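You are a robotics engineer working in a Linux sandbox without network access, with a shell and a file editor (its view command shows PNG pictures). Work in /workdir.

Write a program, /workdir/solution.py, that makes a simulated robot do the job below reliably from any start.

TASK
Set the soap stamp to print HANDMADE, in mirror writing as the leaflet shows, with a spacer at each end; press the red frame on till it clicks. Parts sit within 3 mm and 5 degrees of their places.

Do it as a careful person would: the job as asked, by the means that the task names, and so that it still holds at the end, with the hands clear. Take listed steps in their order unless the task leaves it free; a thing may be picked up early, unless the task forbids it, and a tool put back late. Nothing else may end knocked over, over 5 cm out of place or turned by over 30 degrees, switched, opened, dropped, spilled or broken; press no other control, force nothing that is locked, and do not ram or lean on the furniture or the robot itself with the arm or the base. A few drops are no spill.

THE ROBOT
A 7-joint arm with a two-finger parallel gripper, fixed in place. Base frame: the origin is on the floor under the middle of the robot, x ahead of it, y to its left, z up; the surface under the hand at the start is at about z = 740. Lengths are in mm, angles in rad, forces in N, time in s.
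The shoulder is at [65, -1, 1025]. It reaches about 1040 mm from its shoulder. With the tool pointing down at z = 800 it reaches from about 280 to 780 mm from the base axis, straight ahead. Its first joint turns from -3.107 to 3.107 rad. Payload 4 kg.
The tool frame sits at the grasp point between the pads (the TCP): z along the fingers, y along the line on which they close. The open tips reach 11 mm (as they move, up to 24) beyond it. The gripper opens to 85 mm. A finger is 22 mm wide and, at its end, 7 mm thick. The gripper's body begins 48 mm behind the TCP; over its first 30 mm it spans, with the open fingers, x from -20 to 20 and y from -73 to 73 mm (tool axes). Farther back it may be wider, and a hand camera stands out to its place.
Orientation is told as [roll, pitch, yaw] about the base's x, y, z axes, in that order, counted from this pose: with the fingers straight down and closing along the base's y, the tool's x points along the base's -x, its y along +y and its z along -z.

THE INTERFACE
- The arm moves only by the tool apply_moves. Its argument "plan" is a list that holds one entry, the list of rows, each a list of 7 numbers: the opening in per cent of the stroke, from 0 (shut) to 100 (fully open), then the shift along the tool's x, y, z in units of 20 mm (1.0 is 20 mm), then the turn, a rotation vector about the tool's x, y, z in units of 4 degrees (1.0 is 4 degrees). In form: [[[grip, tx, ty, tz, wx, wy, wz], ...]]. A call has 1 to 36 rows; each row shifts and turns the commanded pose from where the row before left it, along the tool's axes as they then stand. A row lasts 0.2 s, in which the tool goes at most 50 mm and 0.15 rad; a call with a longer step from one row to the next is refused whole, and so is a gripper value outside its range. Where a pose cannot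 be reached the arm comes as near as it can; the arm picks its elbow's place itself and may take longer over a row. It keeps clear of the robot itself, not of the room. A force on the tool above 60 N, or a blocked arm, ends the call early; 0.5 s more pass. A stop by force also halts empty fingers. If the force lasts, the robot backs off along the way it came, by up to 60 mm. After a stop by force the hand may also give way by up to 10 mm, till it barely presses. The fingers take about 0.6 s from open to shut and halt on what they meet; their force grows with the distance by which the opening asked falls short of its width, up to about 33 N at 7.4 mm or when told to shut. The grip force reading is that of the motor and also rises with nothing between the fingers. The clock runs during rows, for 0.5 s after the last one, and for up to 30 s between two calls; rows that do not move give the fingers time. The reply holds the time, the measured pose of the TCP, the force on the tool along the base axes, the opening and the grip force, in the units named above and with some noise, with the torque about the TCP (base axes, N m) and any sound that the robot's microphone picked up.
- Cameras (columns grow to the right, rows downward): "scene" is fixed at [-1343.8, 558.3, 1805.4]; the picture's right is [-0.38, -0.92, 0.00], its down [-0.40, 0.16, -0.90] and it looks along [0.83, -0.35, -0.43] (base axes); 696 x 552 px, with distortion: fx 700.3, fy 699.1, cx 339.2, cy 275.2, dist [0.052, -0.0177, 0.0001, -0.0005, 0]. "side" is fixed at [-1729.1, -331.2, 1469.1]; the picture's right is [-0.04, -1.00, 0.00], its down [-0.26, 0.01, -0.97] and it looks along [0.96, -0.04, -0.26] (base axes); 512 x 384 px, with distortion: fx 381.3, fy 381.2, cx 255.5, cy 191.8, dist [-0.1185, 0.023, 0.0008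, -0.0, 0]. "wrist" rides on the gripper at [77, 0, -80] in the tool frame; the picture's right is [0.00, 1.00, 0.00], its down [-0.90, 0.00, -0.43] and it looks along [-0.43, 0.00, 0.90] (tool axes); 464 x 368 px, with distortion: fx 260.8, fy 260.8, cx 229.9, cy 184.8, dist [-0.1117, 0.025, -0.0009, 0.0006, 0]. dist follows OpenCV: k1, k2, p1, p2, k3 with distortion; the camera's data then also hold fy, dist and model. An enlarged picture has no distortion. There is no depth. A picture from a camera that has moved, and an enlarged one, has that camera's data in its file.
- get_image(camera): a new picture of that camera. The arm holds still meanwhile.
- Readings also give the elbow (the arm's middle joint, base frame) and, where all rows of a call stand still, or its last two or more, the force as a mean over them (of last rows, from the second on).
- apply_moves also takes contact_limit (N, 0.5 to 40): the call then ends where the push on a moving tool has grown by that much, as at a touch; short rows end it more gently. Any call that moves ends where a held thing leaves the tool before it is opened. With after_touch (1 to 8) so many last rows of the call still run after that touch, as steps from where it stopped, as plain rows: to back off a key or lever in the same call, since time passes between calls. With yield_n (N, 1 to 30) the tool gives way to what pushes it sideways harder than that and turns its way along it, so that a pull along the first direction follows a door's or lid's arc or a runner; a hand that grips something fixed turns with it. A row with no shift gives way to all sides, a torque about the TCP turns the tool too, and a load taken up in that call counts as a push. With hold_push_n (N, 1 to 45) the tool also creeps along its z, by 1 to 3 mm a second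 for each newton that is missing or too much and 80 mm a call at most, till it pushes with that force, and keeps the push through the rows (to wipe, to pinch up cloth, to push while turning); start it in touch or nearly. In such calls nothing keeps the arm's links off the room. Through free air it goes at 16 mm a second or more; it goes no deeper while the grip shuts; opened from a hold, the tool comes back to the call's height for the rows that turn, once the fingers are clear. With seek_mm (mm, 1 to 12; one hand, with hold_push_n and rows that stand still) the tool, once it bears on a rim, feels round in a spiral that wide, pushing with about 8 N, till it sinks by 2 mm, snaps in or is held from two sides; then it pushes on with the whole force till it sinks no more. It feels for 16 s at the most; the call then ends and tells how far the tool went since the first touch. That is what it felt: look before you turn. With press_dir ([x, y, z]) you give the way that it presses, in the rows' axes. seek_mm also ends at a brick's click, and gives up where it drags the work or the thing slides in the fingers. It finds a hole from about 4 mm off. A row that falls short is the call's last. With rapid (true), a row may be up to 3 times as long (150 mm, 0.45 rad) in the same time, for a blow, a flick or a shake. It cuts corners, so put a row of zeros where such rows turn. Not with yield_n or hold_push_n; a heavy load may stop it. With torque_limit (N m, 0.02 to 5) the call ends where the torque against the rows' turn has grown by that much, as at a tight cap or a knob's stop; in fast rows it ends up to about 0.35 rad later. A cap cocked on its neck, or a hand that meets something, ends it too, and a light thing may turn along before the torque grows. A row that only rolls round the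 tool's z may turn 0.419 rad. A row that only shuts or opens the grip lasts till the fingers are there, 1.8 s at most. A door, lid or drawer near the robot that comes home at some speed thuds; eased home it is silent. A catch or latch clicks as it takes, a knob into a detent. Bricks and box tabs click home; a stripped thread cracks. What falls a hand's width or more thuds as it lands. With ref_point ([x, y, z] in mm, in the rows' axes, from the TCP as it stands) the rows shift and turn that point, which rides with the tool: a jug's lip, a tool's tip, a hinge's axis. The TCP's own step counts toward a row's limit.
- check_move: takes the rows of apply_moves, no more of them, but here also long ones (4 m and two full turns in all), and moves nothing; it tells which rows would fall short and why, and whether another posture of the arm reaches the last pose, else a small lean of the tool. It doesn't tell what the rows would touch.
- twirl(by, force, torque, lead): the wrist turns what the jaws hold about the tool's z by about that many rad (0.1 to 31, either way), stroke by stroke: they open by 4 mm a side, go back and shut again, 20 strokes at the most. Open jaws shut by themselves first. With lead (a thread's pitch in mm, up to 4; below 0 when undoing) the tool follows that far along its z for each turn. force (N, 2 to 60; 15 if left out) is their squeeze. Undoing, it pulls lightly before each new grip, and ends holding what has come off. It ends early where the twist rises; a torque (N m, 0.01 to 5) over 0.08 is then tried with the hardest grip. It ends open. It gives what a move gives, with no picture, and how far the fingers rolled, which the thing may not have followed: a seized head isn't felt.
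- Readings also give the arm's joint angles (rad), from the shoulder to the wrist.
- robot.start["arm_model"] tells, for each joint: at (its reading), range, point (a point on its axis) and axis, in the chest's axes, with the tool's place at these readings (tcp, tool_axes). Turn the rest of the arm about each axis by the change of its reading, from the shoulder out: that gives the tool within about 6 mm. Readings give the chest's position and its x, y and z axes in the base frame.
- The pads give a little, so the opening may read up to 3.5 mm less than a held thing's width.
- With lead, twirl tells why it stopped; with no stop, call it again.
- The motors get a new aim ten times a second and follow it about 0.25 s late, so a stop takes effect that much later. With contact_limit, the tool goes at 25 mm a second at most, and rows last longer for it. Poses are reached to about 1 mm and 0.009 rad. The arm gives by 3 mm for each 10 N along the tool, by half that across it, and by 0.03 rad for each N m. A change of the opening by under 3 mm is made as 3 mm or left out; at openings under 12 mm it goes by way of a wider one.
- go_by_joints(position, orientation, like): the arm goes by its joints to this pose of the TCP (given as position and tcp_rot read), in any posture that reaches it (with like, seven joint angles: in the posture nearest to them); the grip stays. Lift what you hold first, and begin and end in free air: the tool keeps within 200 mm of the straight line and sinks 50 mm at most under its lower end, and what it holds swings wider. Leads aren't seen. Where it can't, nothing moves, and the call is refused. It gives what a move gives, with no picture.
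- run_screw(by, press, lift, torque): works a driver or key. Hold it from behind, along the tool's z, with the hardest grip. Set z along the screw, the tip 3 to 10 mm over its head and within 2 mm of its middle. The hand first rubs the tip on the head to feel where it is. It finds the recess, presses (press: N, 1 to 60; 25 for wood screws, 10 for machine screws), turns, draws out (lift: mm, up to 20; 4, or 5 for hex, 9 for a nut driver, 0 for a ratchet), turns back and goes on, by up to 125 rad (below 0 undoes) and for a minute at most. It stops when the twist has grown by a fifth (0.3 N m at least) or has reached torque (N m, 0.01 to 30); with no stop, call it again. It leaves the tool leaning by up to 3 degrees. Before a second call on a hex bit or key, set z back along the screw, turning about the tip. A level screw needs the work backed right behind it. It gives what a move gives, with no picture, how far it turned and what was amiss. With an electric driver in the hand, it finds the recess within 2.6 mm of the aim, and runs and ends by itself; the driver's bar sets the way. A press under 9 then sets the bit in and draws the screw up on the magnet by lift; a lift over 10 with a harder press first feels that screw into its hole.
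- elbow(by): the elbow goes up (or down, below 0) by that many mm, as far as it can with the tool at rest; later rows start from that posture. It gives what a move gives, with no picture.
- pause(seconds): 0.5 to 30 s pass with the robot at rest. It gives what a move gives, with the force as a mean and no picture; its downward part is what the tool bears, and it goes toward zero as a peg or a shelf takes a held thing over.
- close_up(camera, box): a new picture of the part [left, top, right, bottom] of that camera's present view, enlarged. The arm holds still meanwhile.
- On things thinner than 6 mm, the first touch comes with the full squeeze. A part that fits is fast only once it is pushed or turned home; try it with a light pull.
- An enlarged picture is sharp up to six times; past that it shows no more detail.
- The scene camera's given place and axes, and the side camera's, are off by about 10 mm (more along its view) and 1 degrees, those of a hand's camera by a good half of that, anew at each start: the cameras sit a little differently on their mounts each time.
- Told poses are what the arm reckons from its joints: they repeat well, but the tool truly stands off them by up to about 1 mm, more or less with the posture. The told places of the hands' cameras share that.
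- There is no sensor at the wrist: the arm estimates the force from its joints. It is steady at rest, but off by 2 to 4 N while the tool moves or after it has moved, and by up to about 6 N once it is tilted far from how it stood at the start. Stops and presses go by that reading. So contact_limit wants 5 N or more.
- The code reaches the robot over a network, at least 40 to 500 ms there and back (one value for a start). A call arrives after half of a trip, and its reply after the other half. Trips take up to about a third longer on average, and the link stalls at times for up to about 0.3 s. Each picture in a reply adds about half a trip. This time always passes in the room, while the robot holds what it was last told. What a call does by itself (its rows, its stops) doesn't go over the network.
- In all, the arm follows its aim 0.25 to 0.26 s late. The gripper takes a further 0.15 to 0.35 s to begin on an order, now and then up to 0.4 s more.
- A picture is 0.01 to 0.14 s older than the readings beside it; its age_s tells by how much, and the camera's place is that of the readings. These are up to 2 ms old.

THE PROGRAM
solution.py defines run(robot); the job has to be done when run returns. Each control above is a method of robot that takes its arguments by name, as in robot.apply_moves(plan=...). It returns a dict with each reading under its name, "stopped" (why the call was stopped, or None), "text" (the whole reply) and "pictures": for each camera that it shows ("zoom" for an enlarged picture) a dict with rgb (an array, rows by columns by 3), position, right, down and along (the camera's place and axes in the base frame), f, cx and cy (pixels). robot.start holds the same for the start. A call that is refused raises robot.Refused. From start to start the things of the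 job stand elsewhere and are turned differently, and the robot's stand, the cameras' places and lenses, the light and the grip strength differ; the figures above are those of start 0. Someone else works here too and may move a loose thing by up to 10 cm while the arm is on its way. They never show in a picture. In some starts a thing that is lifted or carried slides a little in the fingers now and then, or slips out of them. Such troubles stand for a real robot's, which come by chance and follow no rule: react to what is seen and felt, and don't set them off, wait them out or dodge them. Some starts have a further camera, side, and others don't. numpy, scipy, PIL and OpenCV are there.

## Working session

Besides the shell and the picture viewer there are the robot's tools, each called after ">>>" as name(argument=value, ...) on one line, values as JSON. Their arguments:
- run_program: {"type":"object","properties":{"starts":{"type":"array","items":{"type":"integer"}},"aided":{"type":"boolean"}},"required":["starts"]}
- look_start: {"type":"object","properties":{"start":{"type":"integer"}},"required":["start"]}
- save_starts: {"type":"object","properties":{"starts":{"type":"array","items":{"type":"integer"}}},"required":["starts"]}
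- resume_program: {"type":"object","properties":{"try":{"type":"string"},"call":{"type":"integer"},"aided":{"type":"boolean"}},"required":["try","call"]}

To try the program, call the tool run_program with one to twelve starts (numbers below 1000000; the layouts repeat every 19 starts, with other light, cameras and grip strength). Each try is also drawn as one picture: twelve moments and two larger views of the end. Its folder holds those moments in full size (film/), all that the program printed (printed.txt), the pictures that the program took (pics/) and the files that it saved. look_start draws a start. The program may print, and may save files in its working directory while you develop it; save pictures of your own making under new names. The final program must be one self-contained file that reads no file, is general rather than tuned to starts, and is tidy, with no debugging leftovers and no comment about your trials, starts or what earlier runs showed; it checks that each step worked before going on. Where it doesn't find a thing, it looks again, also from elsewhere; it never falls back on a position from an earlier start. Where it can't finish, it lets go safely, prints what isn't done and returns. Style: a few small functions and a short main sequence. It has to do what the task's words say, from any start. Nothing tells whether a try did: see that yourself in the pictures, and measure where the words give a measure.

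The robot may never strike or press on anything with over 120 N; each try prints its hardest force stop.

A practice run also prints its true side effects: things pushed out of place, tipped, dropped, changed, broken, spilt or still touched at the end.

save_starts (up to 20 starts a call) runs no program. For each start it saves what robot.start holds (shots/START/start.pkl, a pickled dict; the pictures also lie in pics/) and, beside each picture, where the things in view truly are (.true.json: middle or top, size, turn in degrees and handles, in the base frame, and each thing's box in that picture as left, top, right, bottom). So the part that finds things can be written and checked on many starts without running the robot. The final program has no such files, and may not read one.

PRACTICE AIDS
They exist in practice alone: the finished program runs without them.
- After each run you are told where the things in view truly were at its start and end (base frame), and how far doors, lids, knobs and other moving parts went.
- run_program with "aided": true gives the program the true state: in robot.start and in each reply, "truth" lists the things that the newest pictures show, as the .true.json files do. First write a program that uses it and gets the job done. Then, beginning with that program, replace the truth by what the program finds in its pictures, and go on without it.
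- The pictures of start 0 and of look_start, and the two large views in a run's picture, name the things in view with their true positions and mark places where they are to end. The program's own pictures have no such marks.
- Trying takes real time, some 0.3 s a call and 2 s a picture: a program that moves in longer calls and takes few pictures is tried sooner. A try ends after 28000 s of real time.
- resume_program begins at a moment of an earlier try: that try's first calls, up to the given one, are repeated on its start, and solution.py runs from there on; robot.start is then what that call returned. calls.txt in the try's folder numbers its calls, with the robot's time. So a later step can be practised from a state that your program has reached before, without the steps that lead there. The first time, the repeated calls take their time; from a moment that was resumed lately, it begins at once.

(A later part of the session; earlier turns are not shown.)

View /workdir/runs/002_start1/film.png

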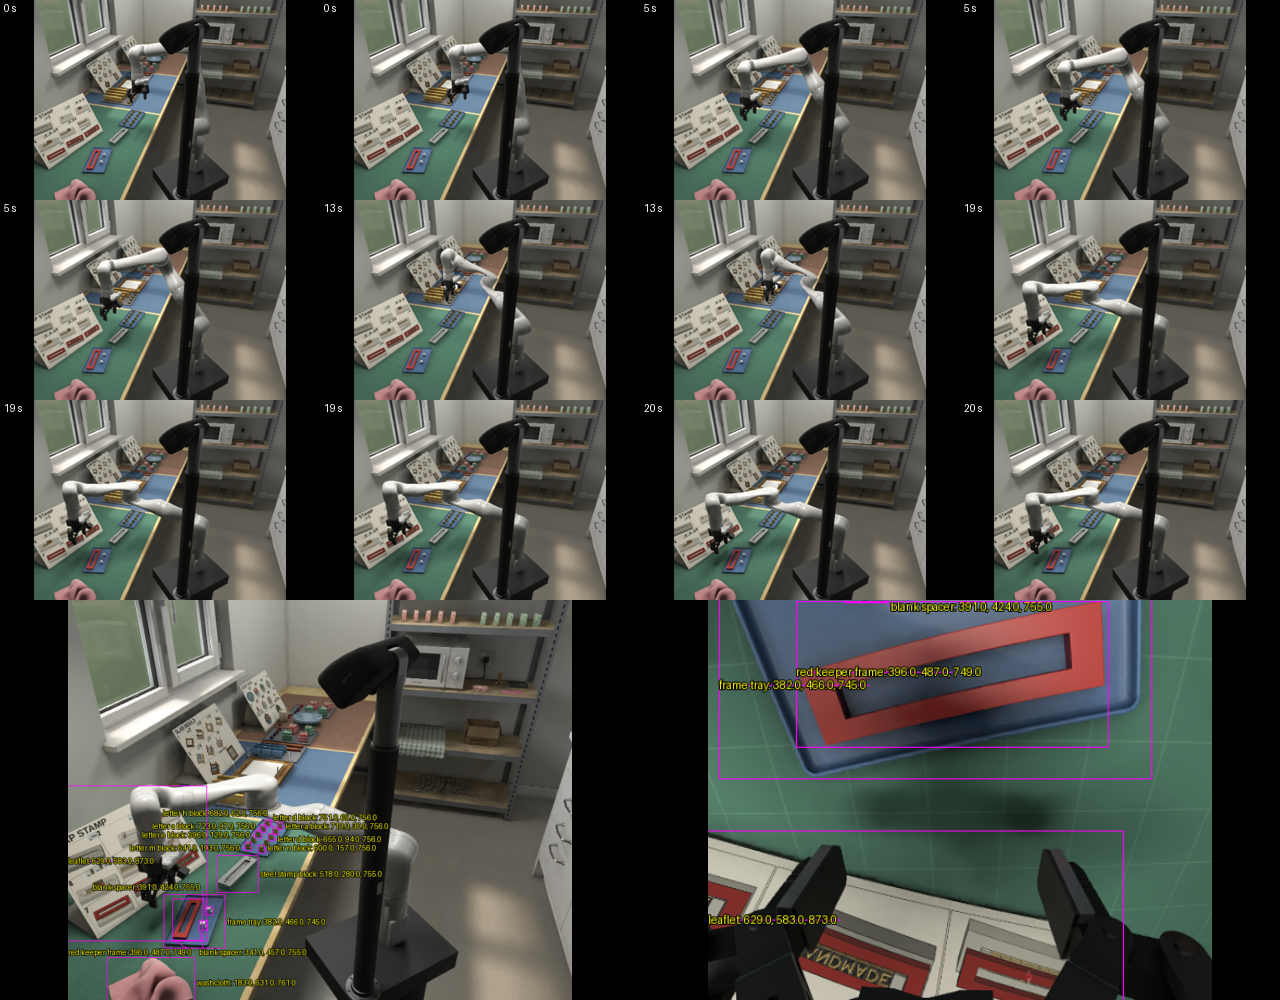

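```bash
cd /workdir; P=runs/002_start1/pics; python3 -c "
import cv2,numpy as np
P='$P/'
def L(n): return cv2.resize(cv2.imread(P+n),(928,740),interpolation=cv2.INTER_CUBIC)
cv2.imwrite('v/a.png',np.vstack([np.hstack([L('003_wrist.png')[::-1,::-1],L('007_zoom.png')[::-1,::-1]]),np.hstack([L('001_zoom.png'),L('008_zoom.png')[::-1,::-1]])]))
cv2.imwrite('v/b.png',np.vstack([np.hstack([L('013_wrist.png'),L('014_zoom.png')]),np.hstack([L('019_wrist.png'),L('020_zoom.png')])]))
"
```

```text
(no output)
```

View /workdir/v/a.png

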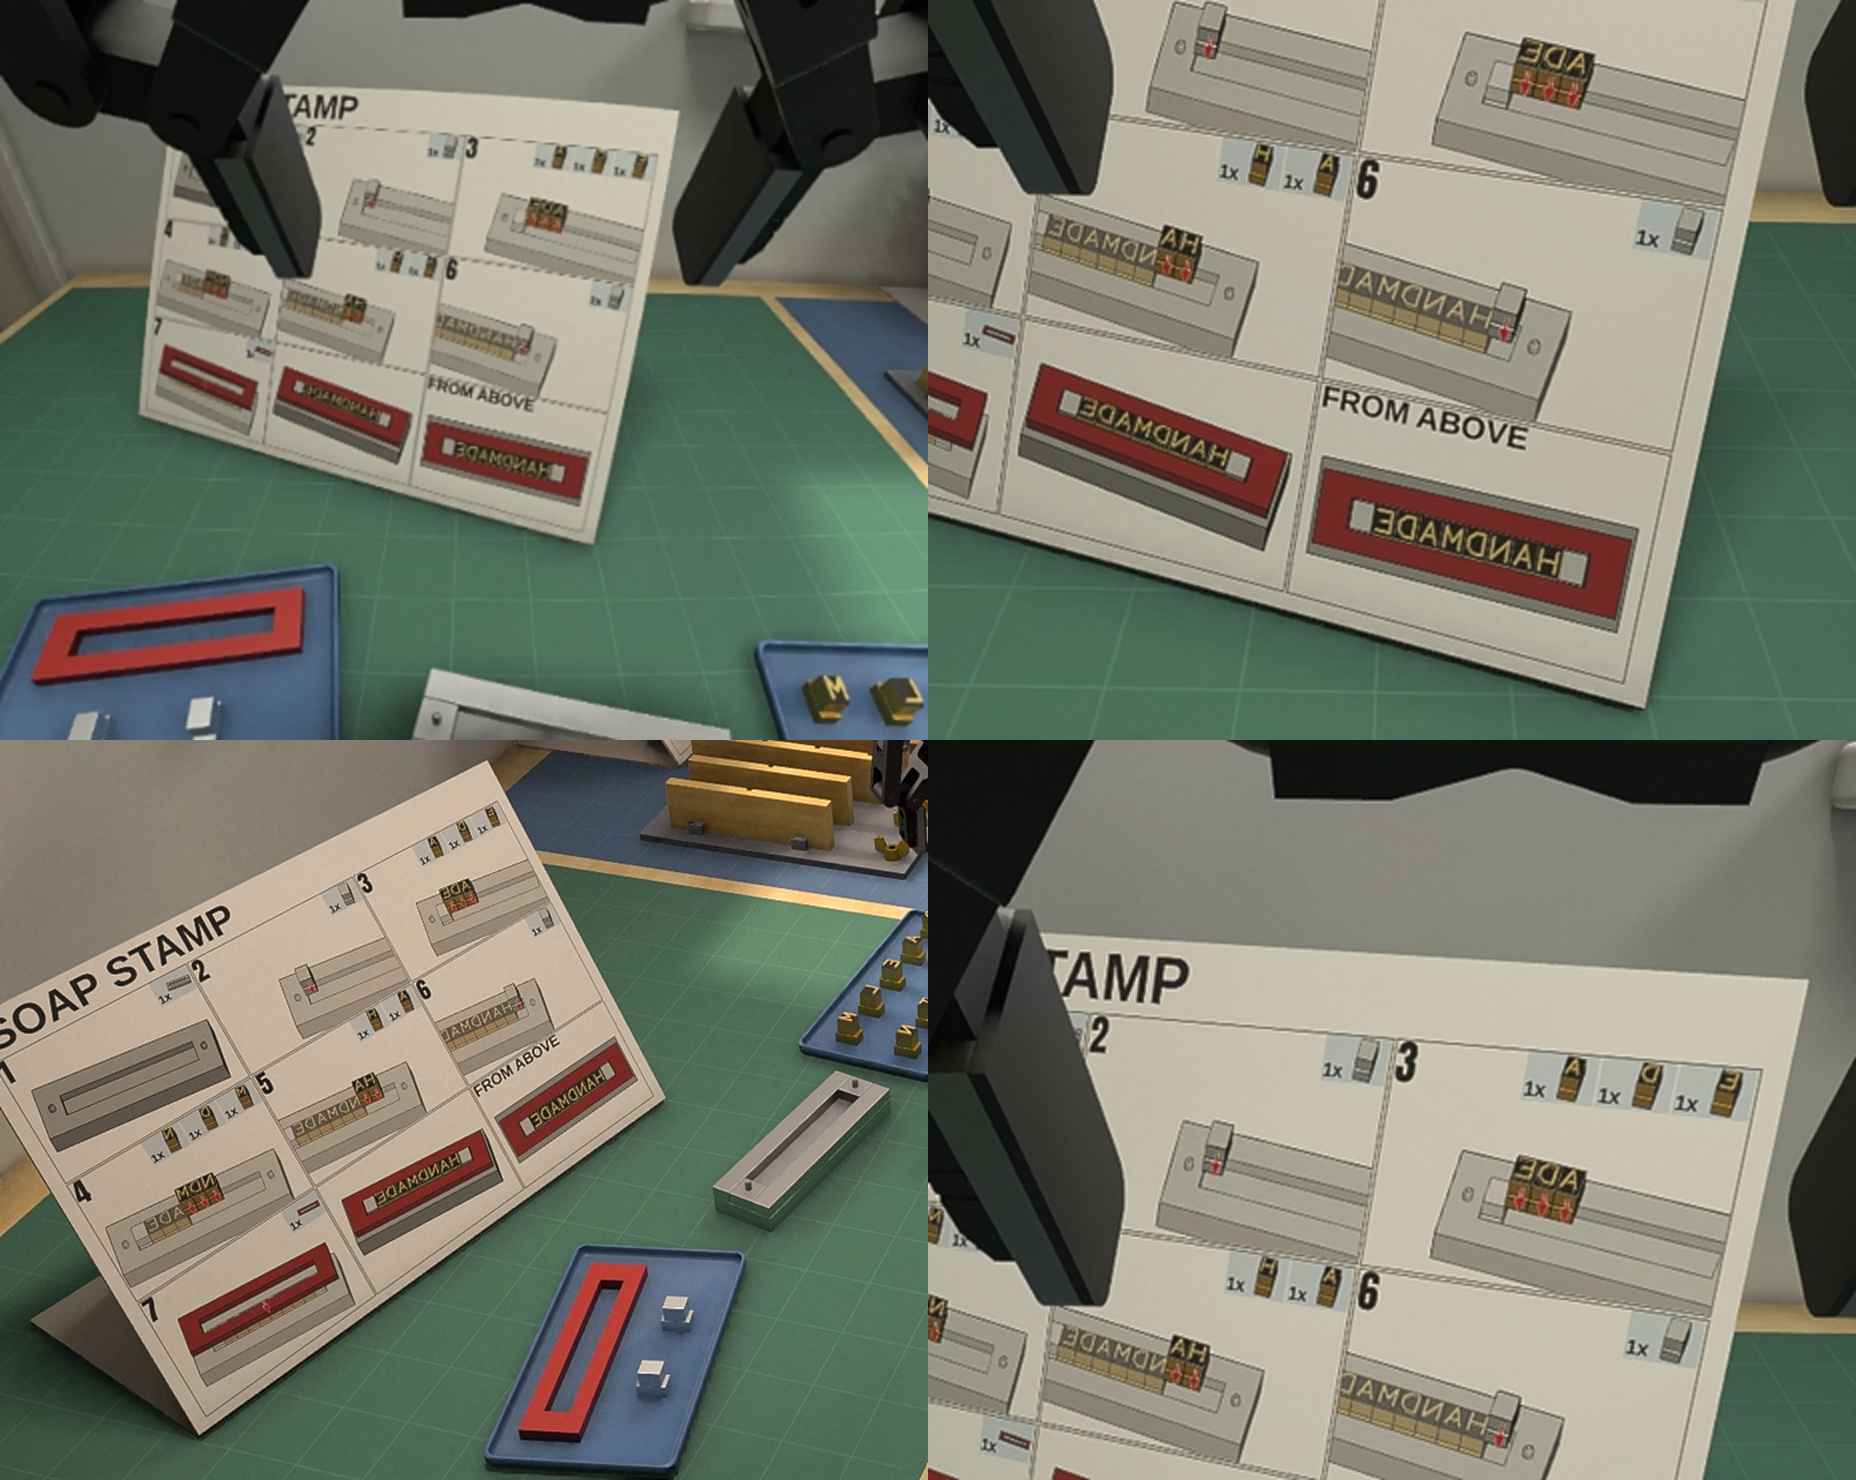

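View /workdir/v/b.png

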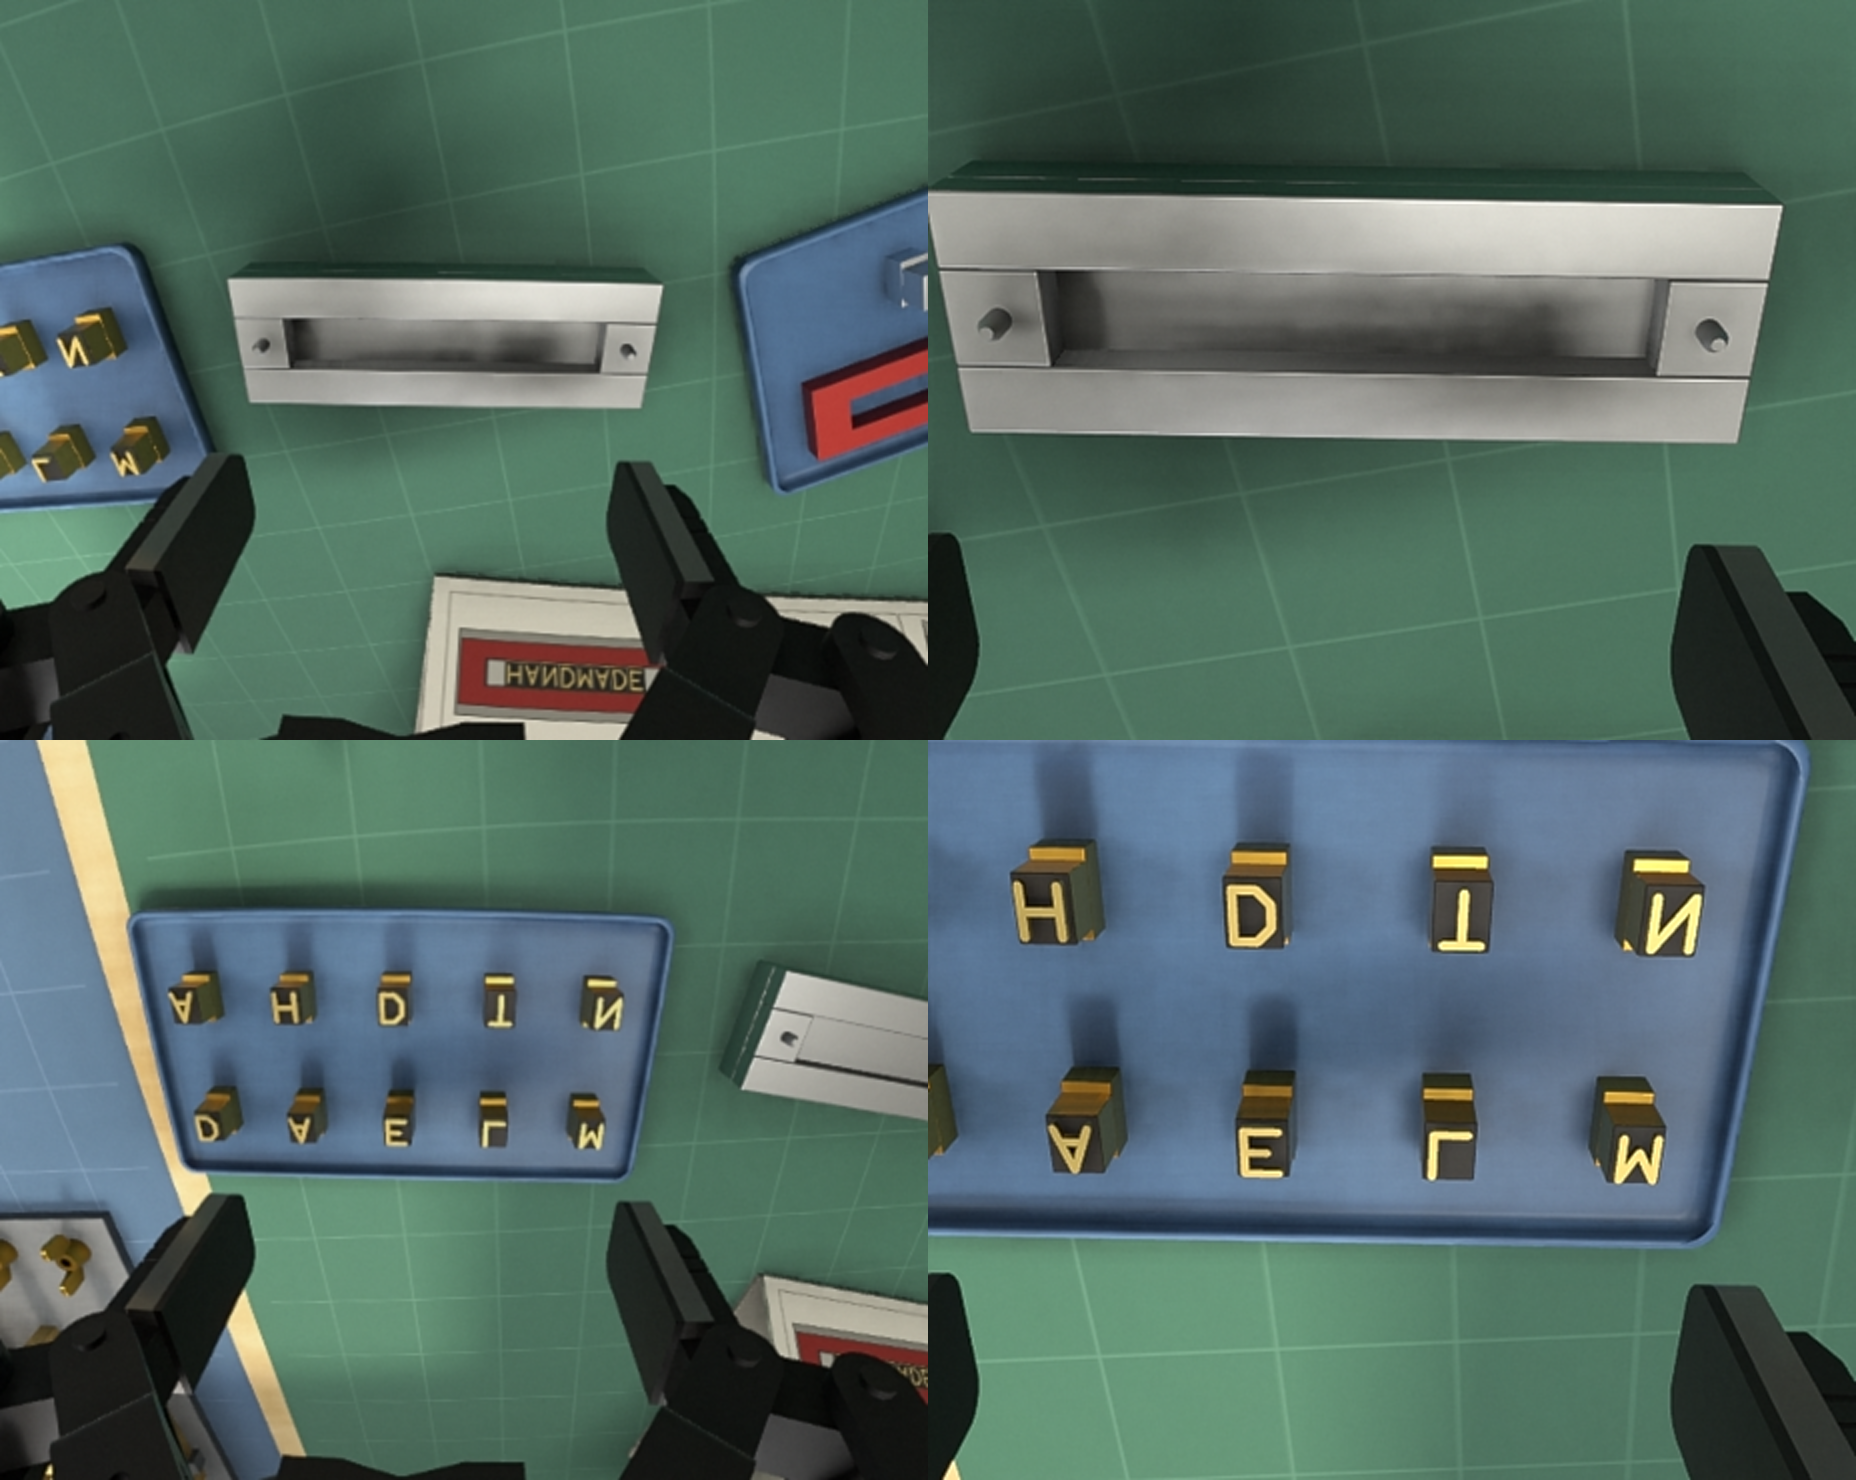

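```bash
cd /workdir; cat > lib0.py <<'EOF'
import numpy as np, cv2, pickle
from scipy.spatial.transform import Rotation as Rot
R0=np.diag([-1.,1,-1])
def rot_of(rpy): return Rot.from_euler('xyz',rpy).as_matrix()@R0
def down(yaw,pitch=0): return Rot.from_euler('xyz',[0,pitch,np.radians(yaw)]).as_matrix()@R0
class Arm:
    def __init__(s,robot):
        s.r=robot; s.last=robot.start; s.p=np.array(robot.start['position'],float); s.R=rot_of(robot.start['tcp_rot']); s.g=100; s.log=[]
    def rows(s,p,R,step=40,turn=.13):
        rv=Rot.from_matrix(s.R.T@R).as_rotvec(); d=np.array(p)-s.p
        n=int(max(1,np.ceil(np.linalg.norm(d)/step),np.ceil(np.linalg.norm(rv)/turn)))
        out=[]
        for i in range(n):
            out.append([s.g,*(s.R.T@d/n/20),*(np.degrees(rv/n)/4)])
            s.R=s.R@Rot.from_rotvec(rv/n).as_matrix()
        s.p=np.array(p,float)
        return [[float(x) for x in r] for r in out]
    def go(s,p,R=None,step=40,still=1,**kw):
        rows=s.rows(p,s.R if R is None else R,step)+[[s.g,0,0,0,0,0,0]]*still
        for i in range(0,len(rows),36):
            s.last=s.r.apply_moves(plan=[rows[i:i+36]],**kw)
        L=s.last
        er=np.degrees(Rot.from_matrix(rot_of(L['tcp_rot'])@s.R.T).as_rotvec())
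        print('go',np.round(p,1),'err',np.round(np.array(L['position'])-p,1),np.round(er,2),'F',L['wrist_force'],'w',L['width'],L['gripper_force'],L['stopped'],L['time'],L['joint angles'])
        if np.linalg.norm(np.array(L['position'])-p)>4 or L['stopped']:
            print(L['text']); s.p=np.array(L['position'],float); s.R=rot_of(L['tcp_rot'])
        return L
    def pic(s,name,box=None):
        r=s.r.get_image(camera='wrist') if box is None else s.r.close_up(camera='wrist',box=[int(b) for b in box])
        s.log.append((name,r,s.last)); return r
    def at(s,name,P,w):
        """zoom round world point P, box width w px"""
        Rm=rot_of(s.last['tcp_rot']); c=np.array(s.last['position'])+Rm@[77,0,-80]
        A=Rm@np.array([[0,1,0],[-.903,0,-.43],[-.43,0,.903]]).T
        q=A.T@(np.array(P)-c); u=230+261*q[0]/q[2]; v=185+261*q[1]/q[2]; h=w*.79
        u=np.clip(u,w/2,464-w/2); v=np.clip(v,h/2,368-h/2)
        return s.pic(name,[u-w/2,v-h/2,u+w/2,v+h/2])
    def save(s): pickle.dump(s.log,open('log.pkl','wb'))
def aim(P,yaw,pitch,dist):
    """TCP pose so that the camera looks at P from dist"""
    R=down(yaw,pitch); c=np.array(P)-dist*(R@[-.43,0,.903]); return c-R@[77,0,-80],R
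EOF
cat lib0.py > solution.py; cat >> solution.py <<'EOF'
def run(robot):
    a=Arm(robot)
    print(robot.start['truth'])
    S=[518,280,764]
    for yaw,pitch,d in ((0,0,230),(-57,0,170),(-57,.4,200),(-100,0,200),(-147,.2,180),(-190,0,200),(-237,0,170),(-237,-.35,200),(-147,-.3,200),(-57,-.4,200)):
        a.go(*aim(S,yaw,pitch,d)); r=a.pic('stamp'); a.at('stampz',S,260)
        if yaw==-147 and pitch>0:
            u=np.array([np.cos(np.radians(123)),np.sin(np.radians(123)),0])
            a.at('pin',S+68*u,77); a.at('pin',S-68*u,77)
    a.go([518,280,900],down(-49))
    Lp=[641,193,760]
    for yaw,pitch,d in ((-49,0,165),(-49,-.6,165),(-139,0,165),(-139,.4,165),(-139,-.6,165),(-90,0,165)):
        a.go(*aim(Lp,yaw,pitch,d)); a.pic('let'); a.at('letz',Lp,77)
    a.go([518,280,900],down(-34))
    Lp=[391,424,760]
    for yaw,pitch,d in ((-34,0,165),(-34,-.6,165),(-124,.4,165)):
        a.go(*aim(Lp,yaw,pitch,d)); a.pic('sp'); a.at('spz',Lp,77)
    Lp=[396,487,753]
    for yaw,pitch,d in ((-124,0,200),(-34,0,200),(-34,.4,200)):
        a.go(*aim(Lp,yaw,pitch,d)); a.pic('fr'); a.at('frz',Lp,260)
    a.go([450,300,900],down(-34))
    for g in (100,60,40,18,0):
        a.g=g; a.go(a.p,still=4); a.pic('fing')
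    a.at('fingz',a.p-[0,0,15],100)
    print(r['text']); print(r.keys())
    for t in a.log[-1][1].get('truth',[]): print(t)
    a.save()
EOF
```

```text
(no output)
```

>>> run_program(starts=[1], aided=true)

```text
start 1: the program ran to its end; ended at 73 s after 82 calls; force stops 0; side effects: none; picture: runs/003_start1/film.png
truly, at the start (base frame, mm): steel stamp block middle [518.0, 280.0, 755.0], turned 123.0 degrees; letter e block middle [696.0, 129.0, 756.0], turned -49.0 degrees; letter d block middle [655.0, 94.0, 756.0], turned -49.0 degrees; letter a block middle [710.0, 30.0, 756.0], turned -49.0 degrees; letter m block middle [641.0, 193.0, 756.0], turned -49.0 degrees; letter d block middle [751.0, 65.0, 756.0], turned -49.0 degrees; letter n block middle [600.0, 157.0, 756.0], turned -49.0 degrees; letter a block middle [723.0, 97.0, 756.0], turned -49.0 degrees; letter h block middle [682.0, 62.0, 756.0], turned -49.0 degrees; blank spacer middle [341.0, 457.0, 755.0], turned -34.0 degrees; blank spacer middle [391.0, 424.0, 755.0], turned -34.0 degrees; red keeper frame middle [396.0, 487.0, 749.0], turned -34.0 degrees; letter t block middle [628.0, 126.0, 756.0], turned -49.0 degrees; letter l block middle [669.0, 161.0, 756.0], turned -49.0 degrees; type tray middle [675.0, 111.0, 745.0], turned -49.0 degrees; frame tray middle [382.0, 466.0, 745.0], turned -34.0 degrees
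truly, at the end (base frame, mm): steel stamp block middle [518.0, 280.0, 755.0], turned 123.0 degrees; letter e block middle [696.0, 129.0, 756.0], turned -49.0 degrees; letter d block middle [655.0, 94.0, 756.0], turned -49.0 degrees; letter a block middle [710.0, 30.0, 756.0], turned -49.0 degrees; letter m block middle [641.0, 193.0, 756.0], turned -49.0 degrees; letter d block middle [751.0, 65.0, 756.0], turned -49.0 degrees; letter n block middle [600.0, 157.0, 756.0], turned -49.0 degrees; letter a block middle [723.0, 97.0, 756.0], turned -49.0 degrees; letter h block middle [682.0, 62.0, 756.0], turned -49.0 degrees; blank spacer middle [341.0, 457.0, 755.0], turned -34.0 degrees; blank spacer middle [391.0, 424.0, 755.0], turned -34.0 degrees; red keeper frame middle [396.0, 487.0, 749.0], turned -34.0 degrees; frame tray middle [382.0, 466.0, 745.0], turned -34.0 degrees; letter t block middle [628.0, 126.0, 756.0], turned -49.0 degrees; letter l block middle [669.0, 161.0, 756.0], turned -49.0 degrees; type tray middle [675.0, 111.0, 745.0], turned -49.0 degrees

go [450. 300. 900.] err [-0.9 -0.8  0.4] [ 0.16  0.03 -0.09] F [1.0, 0.4, -0.5] w 0.0 23.7 None 73.0 [0.389, 0.611, -0.421, 1.562, 0.276, 1.028, 1.66]
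taken
dict_keys(['stopped', 'text', 'taken', 'truth', 'pictures'])
{'name': 'steel stamp block', 'centre': [518.0, 280.0, 755.0], 'size': [160.0, 52.0, 31.0], 'yaw': 123.0, 'tilt': 0, 'foot_top_z': [740.0, 771.0]}
{'name': 'letter e block', 'centre': [696.0, 129.0, 756.0], 'size': [12.0, 20.0, 24.0], 'yaw': -49.0, 'tilt': 0, 'foot_top_z': [744.0, 768.0]}
{'name': 'letter d block', 'centre': [655.0, 94.0, 756.0], 'size': [12.0, 20.0, 24.0], 'yaw': -49.0, 'tilt': 0, 'foot_top_z': [744.0, 768.0]}
{'name': 'letter a block', 'centre': [710.0, 30.0, 756.0], 'size': [12.0, 20.0, 24.0], 'yaw': -49.0, 'tilt': 0, 'foot_top_z': [744.0, 768.0]}
{'name': 'letter m block', 'centre': [641.0, 193.0, 756.0], 'size': [12.0, 20.0, 24.0], 'yaw': -49.0, 'tilt': 0, 'foot_top_z': [744.0, 768.0]}
{'name': 'letter d block', 'centre': [751.0, 65.0, 756.0], 'size': [12.0, 20.0, 24.0], 'yaw': -49.0, 'tilt': 0, 'foot_top_z': [744.0, 768.0]}
{'name': 'letter n block', 'centre': [600.0, 157.0, 756.0], 'size': [12.0, 20.0, 24.0], 'yaw': -49.0, 'tilt': 0, 'foot_top_z': [744.0, 768.0]}
{'name': 'letter a block', 'centre': [723.0, 97.0, 756.0], 'size': [12.0, 20.0, 24.0], 'yaw': -49.0, 'tilt': 0, 'foot_top_z': [744.0, 768.0]}
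{'name': 'letter h block', 'centre': [682.0, 62.0, 756.0], 'size': [12.0, 20.0, 24.0], 'yaw': -49.0, 'tilt': 0, 'foot_top_z': [744.0, 768.0]}
{'name': 'blank spacer', 'centre': [341.0, 457.0, 755.0], 'size': [12.0, 20.0, 22.0], 'yaw': -34.0, 'tilt': 0, 'foot_top_z': [744.0, 765.0]}
{'name': 'blank spacer', 'centre': [391.0, 424.0, 755.0], 'size': [12.0, 20.0, 22.0], 'yaw': -34.0, 'tilt': 0, 'foot_top_z': [744.0, 765.0]}
{'name': 'red keeper frame', 'centre': [396.0, 487.0, 749.0], 'size': [156.0, 40.0, 10.0], 'yaw': -34.0, 'tilt': 0, 'foot_top_z': [744.0, 753.0]}
{'name': 'frame tray', 'centre': [382.0, 466.0, 745.0], 'size': [200.0, 125.0, 11.0], 'yaw': -34.0, 'tilt': 0, 'foot_top_z': [740.0, 751.0]}
{'name': 'letter t block', 'centre': [628.0, 126.0, 756.0], 'size': [12.0, 20.0, 24.0], 'yaw': -49.0, 'tilt': 0, 'foot_top_z': [744.0, 768.0]}
{'name': 'letter l block', 'centre': [669.0, 161.0, 756.0], 'size': [12.0, 20.0, 24.0], 'yaw': -49.0, 'tilt': 0, 'foot_top_z': [744.0, 768.0]}
{'name': 'type tray', 'centre': [675.0, 111.0, 745.0], 'size': [225.0, 125.0, 11.0], 'yaw': -49.0, 'tilt': 0, 'foot_top_z': [740.0, 751.0]}
```

```bash
cd /workdir; grep -E '^go|short|stopp' runs/003_start1/printed.txt; cat > mont.py <<'EOF'
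import pickle,cv2,numpy as np,sys
def montage(ims,cols,out,scale=1.0):
    H=max(i.shape[0] for i in ims);W=max(i.shape[1] for i in ims)
    rows=-(-len(ims)//cols); M=np.zeros((rows*H,cols*W,3),np.uint8)
    for k,i in enumerate(ims):
        if i.ndim==2: i=np.dstack([i]*3)
        M[k//cols*H:k//cols*H+i.shape[0],k%cols*W:k%cols*W+i.shape[1]]=i
    if scale!=1: M=cv2.resize(M,None,fx=scale,fy=scale,interpolation=cv2.INTER_CUBIC if scale>1 else cv2.INTER_AREA)
    cv2.imwrite(out,M[:,:,::-1])
def pic(r): return list(r['pictures'].values())[0]
def lab(i,t):
    i=i.copy(); cv2.putText(i,str(t),(3,16),0,.55,(255,255,0),2); return i
if __name__=='__main__':
    L=pickle.load(open(sys.argv[1],'rb')); names=sys.argv[2].split(',')
    montage([lab(pic(r)['rgb'],k) for k,(n,r,_) in enumerate(L) if n in names],int(sys.argv[3]),sys.argv[4],float(sys.argv[5]) if len(sys.argv)>5 else 1)
EOF
python3 mont.py runs/003_start1/log.pkl stampz,pin 4 v/a.png;python3 mont.py runs/003_start1/log.pkl letz,spz,frz,fing,fingz 4 v/b.png
```

```text
go [496.1 280.  891.7] err [-0.4  0.2  0. ] [ 0.   -0.11  0.  ] F [0.7, 0.2, 0.6] w 85.0 0.1 None 1.8 [0.173, 0.75, -0.709, 1.464, 0.517, 1.119, 2.166]
go [520.1 276.7 837.5] err [-0.3 -0.   0.5] [ 0.08  0.19 -0.01] F [0.0, 1.1, 1.8] w 85.0 0.2 None 4.5 [0.297, 0.792, -0.426, 1.456, 0.36, 0.974, 1.333]
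go [534.8 254.1 860.2] err [-0.5  0.3  0.2] [-0.1  -0.06 -0.01] F [1.2, 0.7, 1.0] w 85.0 0.1 None 6.3 [-0.059, 0.899, -0.656, 1.349, 0.119, 1.086, 1.681]
go [519.6 288.9 864.6] err [-0.8  0.2  0.3] [ 0.21 -0.15  0.02] F [0.3, -0.1, 0.9] w 85.0 0.0 None 8.8 [0.422, 0.733, -0.243, 1.414, 0.188, 1.014, 0.693]
go [504.6 271.3 845. ] err [-0.9 -0.6  0.8] [ 0.09 -0.14  0.09] F [0.8, 0.0, 0.8] w 85.0 0.1 None 11.3 [0.522, 0.599, -0.028, 1.765, 0.016, 0.576, 0.023]
go [526.9 278.4 864.6] err [-0.4  0.4  0.1] [-0.09  0.13  0.11] F [1.1, -0.9, 0.1] w 85.0 0.1 None 13.8 [0.646, 0.723, 0.192, 1.415, -0.148, 1.021, -0.597]
go [515.9 283.3 837.5] err [-1.   0.2 -0.3] [ 0.21 -0.    0.19] F [0.8, 0.7, 1.3] w 85.0 0.1 None 16.3 [0.778, 0.759, 0.387, 1.484, -0.326, 0.962, -1.29]
go [541.4 244.  855.4] err [-0.6  0.4  0.1] [-0.41 -0.01  0.09] F [1.5, 0.1, 0.7] w 85.0 0.0 None 18.0 [0.415, 0.796, 0.243, 1.372, -0.541, 1.176, -0.969]
go [550.1 300.9 857.4] err [-0.3  0.1  0.4] [ 0.09  0.06 -0.17] F [-0.1, -1.1, 0.1] w 85.0 0.1 None 21.6 [0.562, 1.042, 0.035, 0.796, -0.023, 1.604, 0.037]
go [492.1 319.8 853.2] err [-0.7  0.5  0.4] [-0.11  0.06  0.18] F [1.0, 0.1, 0.7] w 85.0 0.0 None 25.3 [0.768, 0.806, -0.159, 1.382, 0.546, 1.154, 0.991]
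go [518 280 900] err [-0.8 -0.5  0.5] [-0.1  -0.24  0.18] F [0.8, 1.4, -0.2] w 85.0 0.1 None 27.2 [0.319, 0.7, -0.405, 1.389, 0.291, 1.108, 1.52]
go [645.  188.4 829. ] err [-1.1  0.1 -0.2] [-0.15  0.17  0.07] F [0.6, 0.5, -0.5] w 85.0 0.0 None 29.0 [0.15, 0.951, -0.356, 1.112, 0.321, 1.133, 1.784]
go [618.7 218.6 820.4] err [-0.8 -0.  -0.5] [-0.23 -0.08  0.  ] F [0.4, 0.4, 0.8] w 85.0 0.0 None 31.0 [0.686, 0.906, 0.031, 1.395, 0.735, 0.955, 1.148]
go [636.4 189.  829. ] err [-0.8 -0.1  0.5] [-0.    0.   -0.23] F [0.0, 1.3, 1.5] w 85.0 0.1 None 34.7 [0.319, 0.897, 0.007, 1.166, -0.005, 1.079, 0.401]
go [616.5 171.7 821.2] err [-1.1 -0.4 -0.1] [ 0. -0.  0.] F [1.1, -0.2, 0.3] w 85.0 0.1 None 36.6 [0.049, 0.717, -0.225, 1.735, -0.138, 0.356, 0.642]
go [666.6 215.3 820.4] err [-12.5 -10.1   0.3] [  8.97 -10.57  -0.03] F [0.8, 1.4, 1.5] w 85.0 0.1 None 39.5 [0.389, 1.436, 0.124, 0.038, 0.005, 2.004, 0.365]
out of reach, approached as far as the arm can: row 7 (row 7: joint 4 at its end (1 is at the shoulder); short by 8.0 mm and 0.122 rad)
go [641. 187. 829.] err [-0.8 -0.4  0.3] [ 0.   -0.   -0.01] F [1.3, 0.4, -0.9] w 85.0 0.0 None 42.4 [0.253, 0.913, -0.122, 1.143, 0.108, 1.093, 1.194]
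go [518 280 900] err [-0.4 -0.5  0.3] [0.19 0.08 0.02] F [1.3, 0.0, -0.6] w 85.0 0.1 None 45.1 [0.319, 0.702, -0.4, 1.384, 0.281, 1.112, 1.791]
go [396.  420.6 829. ] err [-1.2 -0.6  0.2] [0.1  0.14 0.02] F [0.7, -0.8, 1.8] w 85.0 0.1 None 47.0 [0.696, 0.791, -0.346, 1.464, 0.298, 0.939, 1.424]
go [362.8 443.  820.4] err [-1.2 -0.1  1.2] [ 0.11 -0.01 -0.14] F [0.7, -0.2, 1.0] w 85.0 0.1 None 49.1 [1.278, 0.897, -0.016, 1.403, 0.648, 1.138, 0.89]
go [372.9 397.1 821.2] err [-0.4  0.1  0.7] [-0.21 -0.11  0.09] F [1.1, 1.8, 1.8] w 85.0 0.0 None 53.0 [0.836, 0.574, -0.059, 2.04, -0.016, 0.133, 0.113]
go [401.  494.5 853.6] err [-0.4  0.2  1.2] [-0.    0.    0.13] F [0.2, 0.2, 0.8] w 85.0 0.0 None 55.1 [0.986, 0.853, 0.042, 1.168, -0.035, 1.122, 0.035]
go [388.5 492.  853.6] err [-0.5 -0.3  0.9] [ 0.14 -0.1  -0.09] F [0.5, 0.4, 0.7] w 85.0 0.0 None 58.8 [0.808, 0.866, -0.356, 1.206, 0.3, 1.117, 1.37]
go [421.6 469.7 849.2] err [-0.8 -0.7  1. ] [-0.08  0.26  0.29] F [-1.2, 0.7, 0.2] w 85.0 0.1 None 60.6 [0.466, 0.995, -0.567, 1.119, 0.075, 1.183, 1.702]
go [450 300 900] err [-0.8 -1.3  0.5] [ 0.16  0.03 -0.09] F [1.2, 0.4, -0.4] w 85.0 0.0 None 62.7 [0.387, 0.611, -0.421, 1.564, 0.276, 1.026, 1.662]
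go [450. 300. 900.] err [-0.9 -0.8  0.3] [ 0.06  0.09 -0.09] F [1.2, 0.5, -0.7] w 85.0 0.0 None 64.3 [0.389, 0.611, -0.421, 1.562, 0.276, 1.028, 1.66]
go [450. 300. 900.] err [-0.9 -0.8  0.4] [ 0.16  0.03 -0.09] F [1.2, 0.6, -0.5] w 51.1 0.0 None 66.6 [0.389, 0.611, -0.421, 1.562, 0.276, 1.028, 1.66]
go [450. 300. 900.] err [-0.9 -0.8  0.4] [ 0.16  0.03 -0.09] F [1.2, 0.6, -0.1] w 34.3 0.1 None 68.8 [0.389, 0.611, -0.421, 1.562, 0.276, 1.028, 1.66]
go [450. 300. 900.] err [-0.9 -0.8  0.4] [ 0.16  0.03 -0.09] F [0.9, 0.5, -0.5] w 15.0 0.1 None 70.9 [0.389, 0.611, -0.421, 1.562, 0.276, 1.028, 1.66]
go [450. 300. 900.] err [-0.9 -0.8  0.4] [ 0.16  0.03 -0.09] F [1.0, 0.4, -0.5] w 0.0 23.7 None 73.0 [0.389, 0.611, -0.421, 1.562, 0.276, 1.028, 1.66]
dict_keys(['stopped', 'text', 'taken', 'truth', 'pictures'])
```

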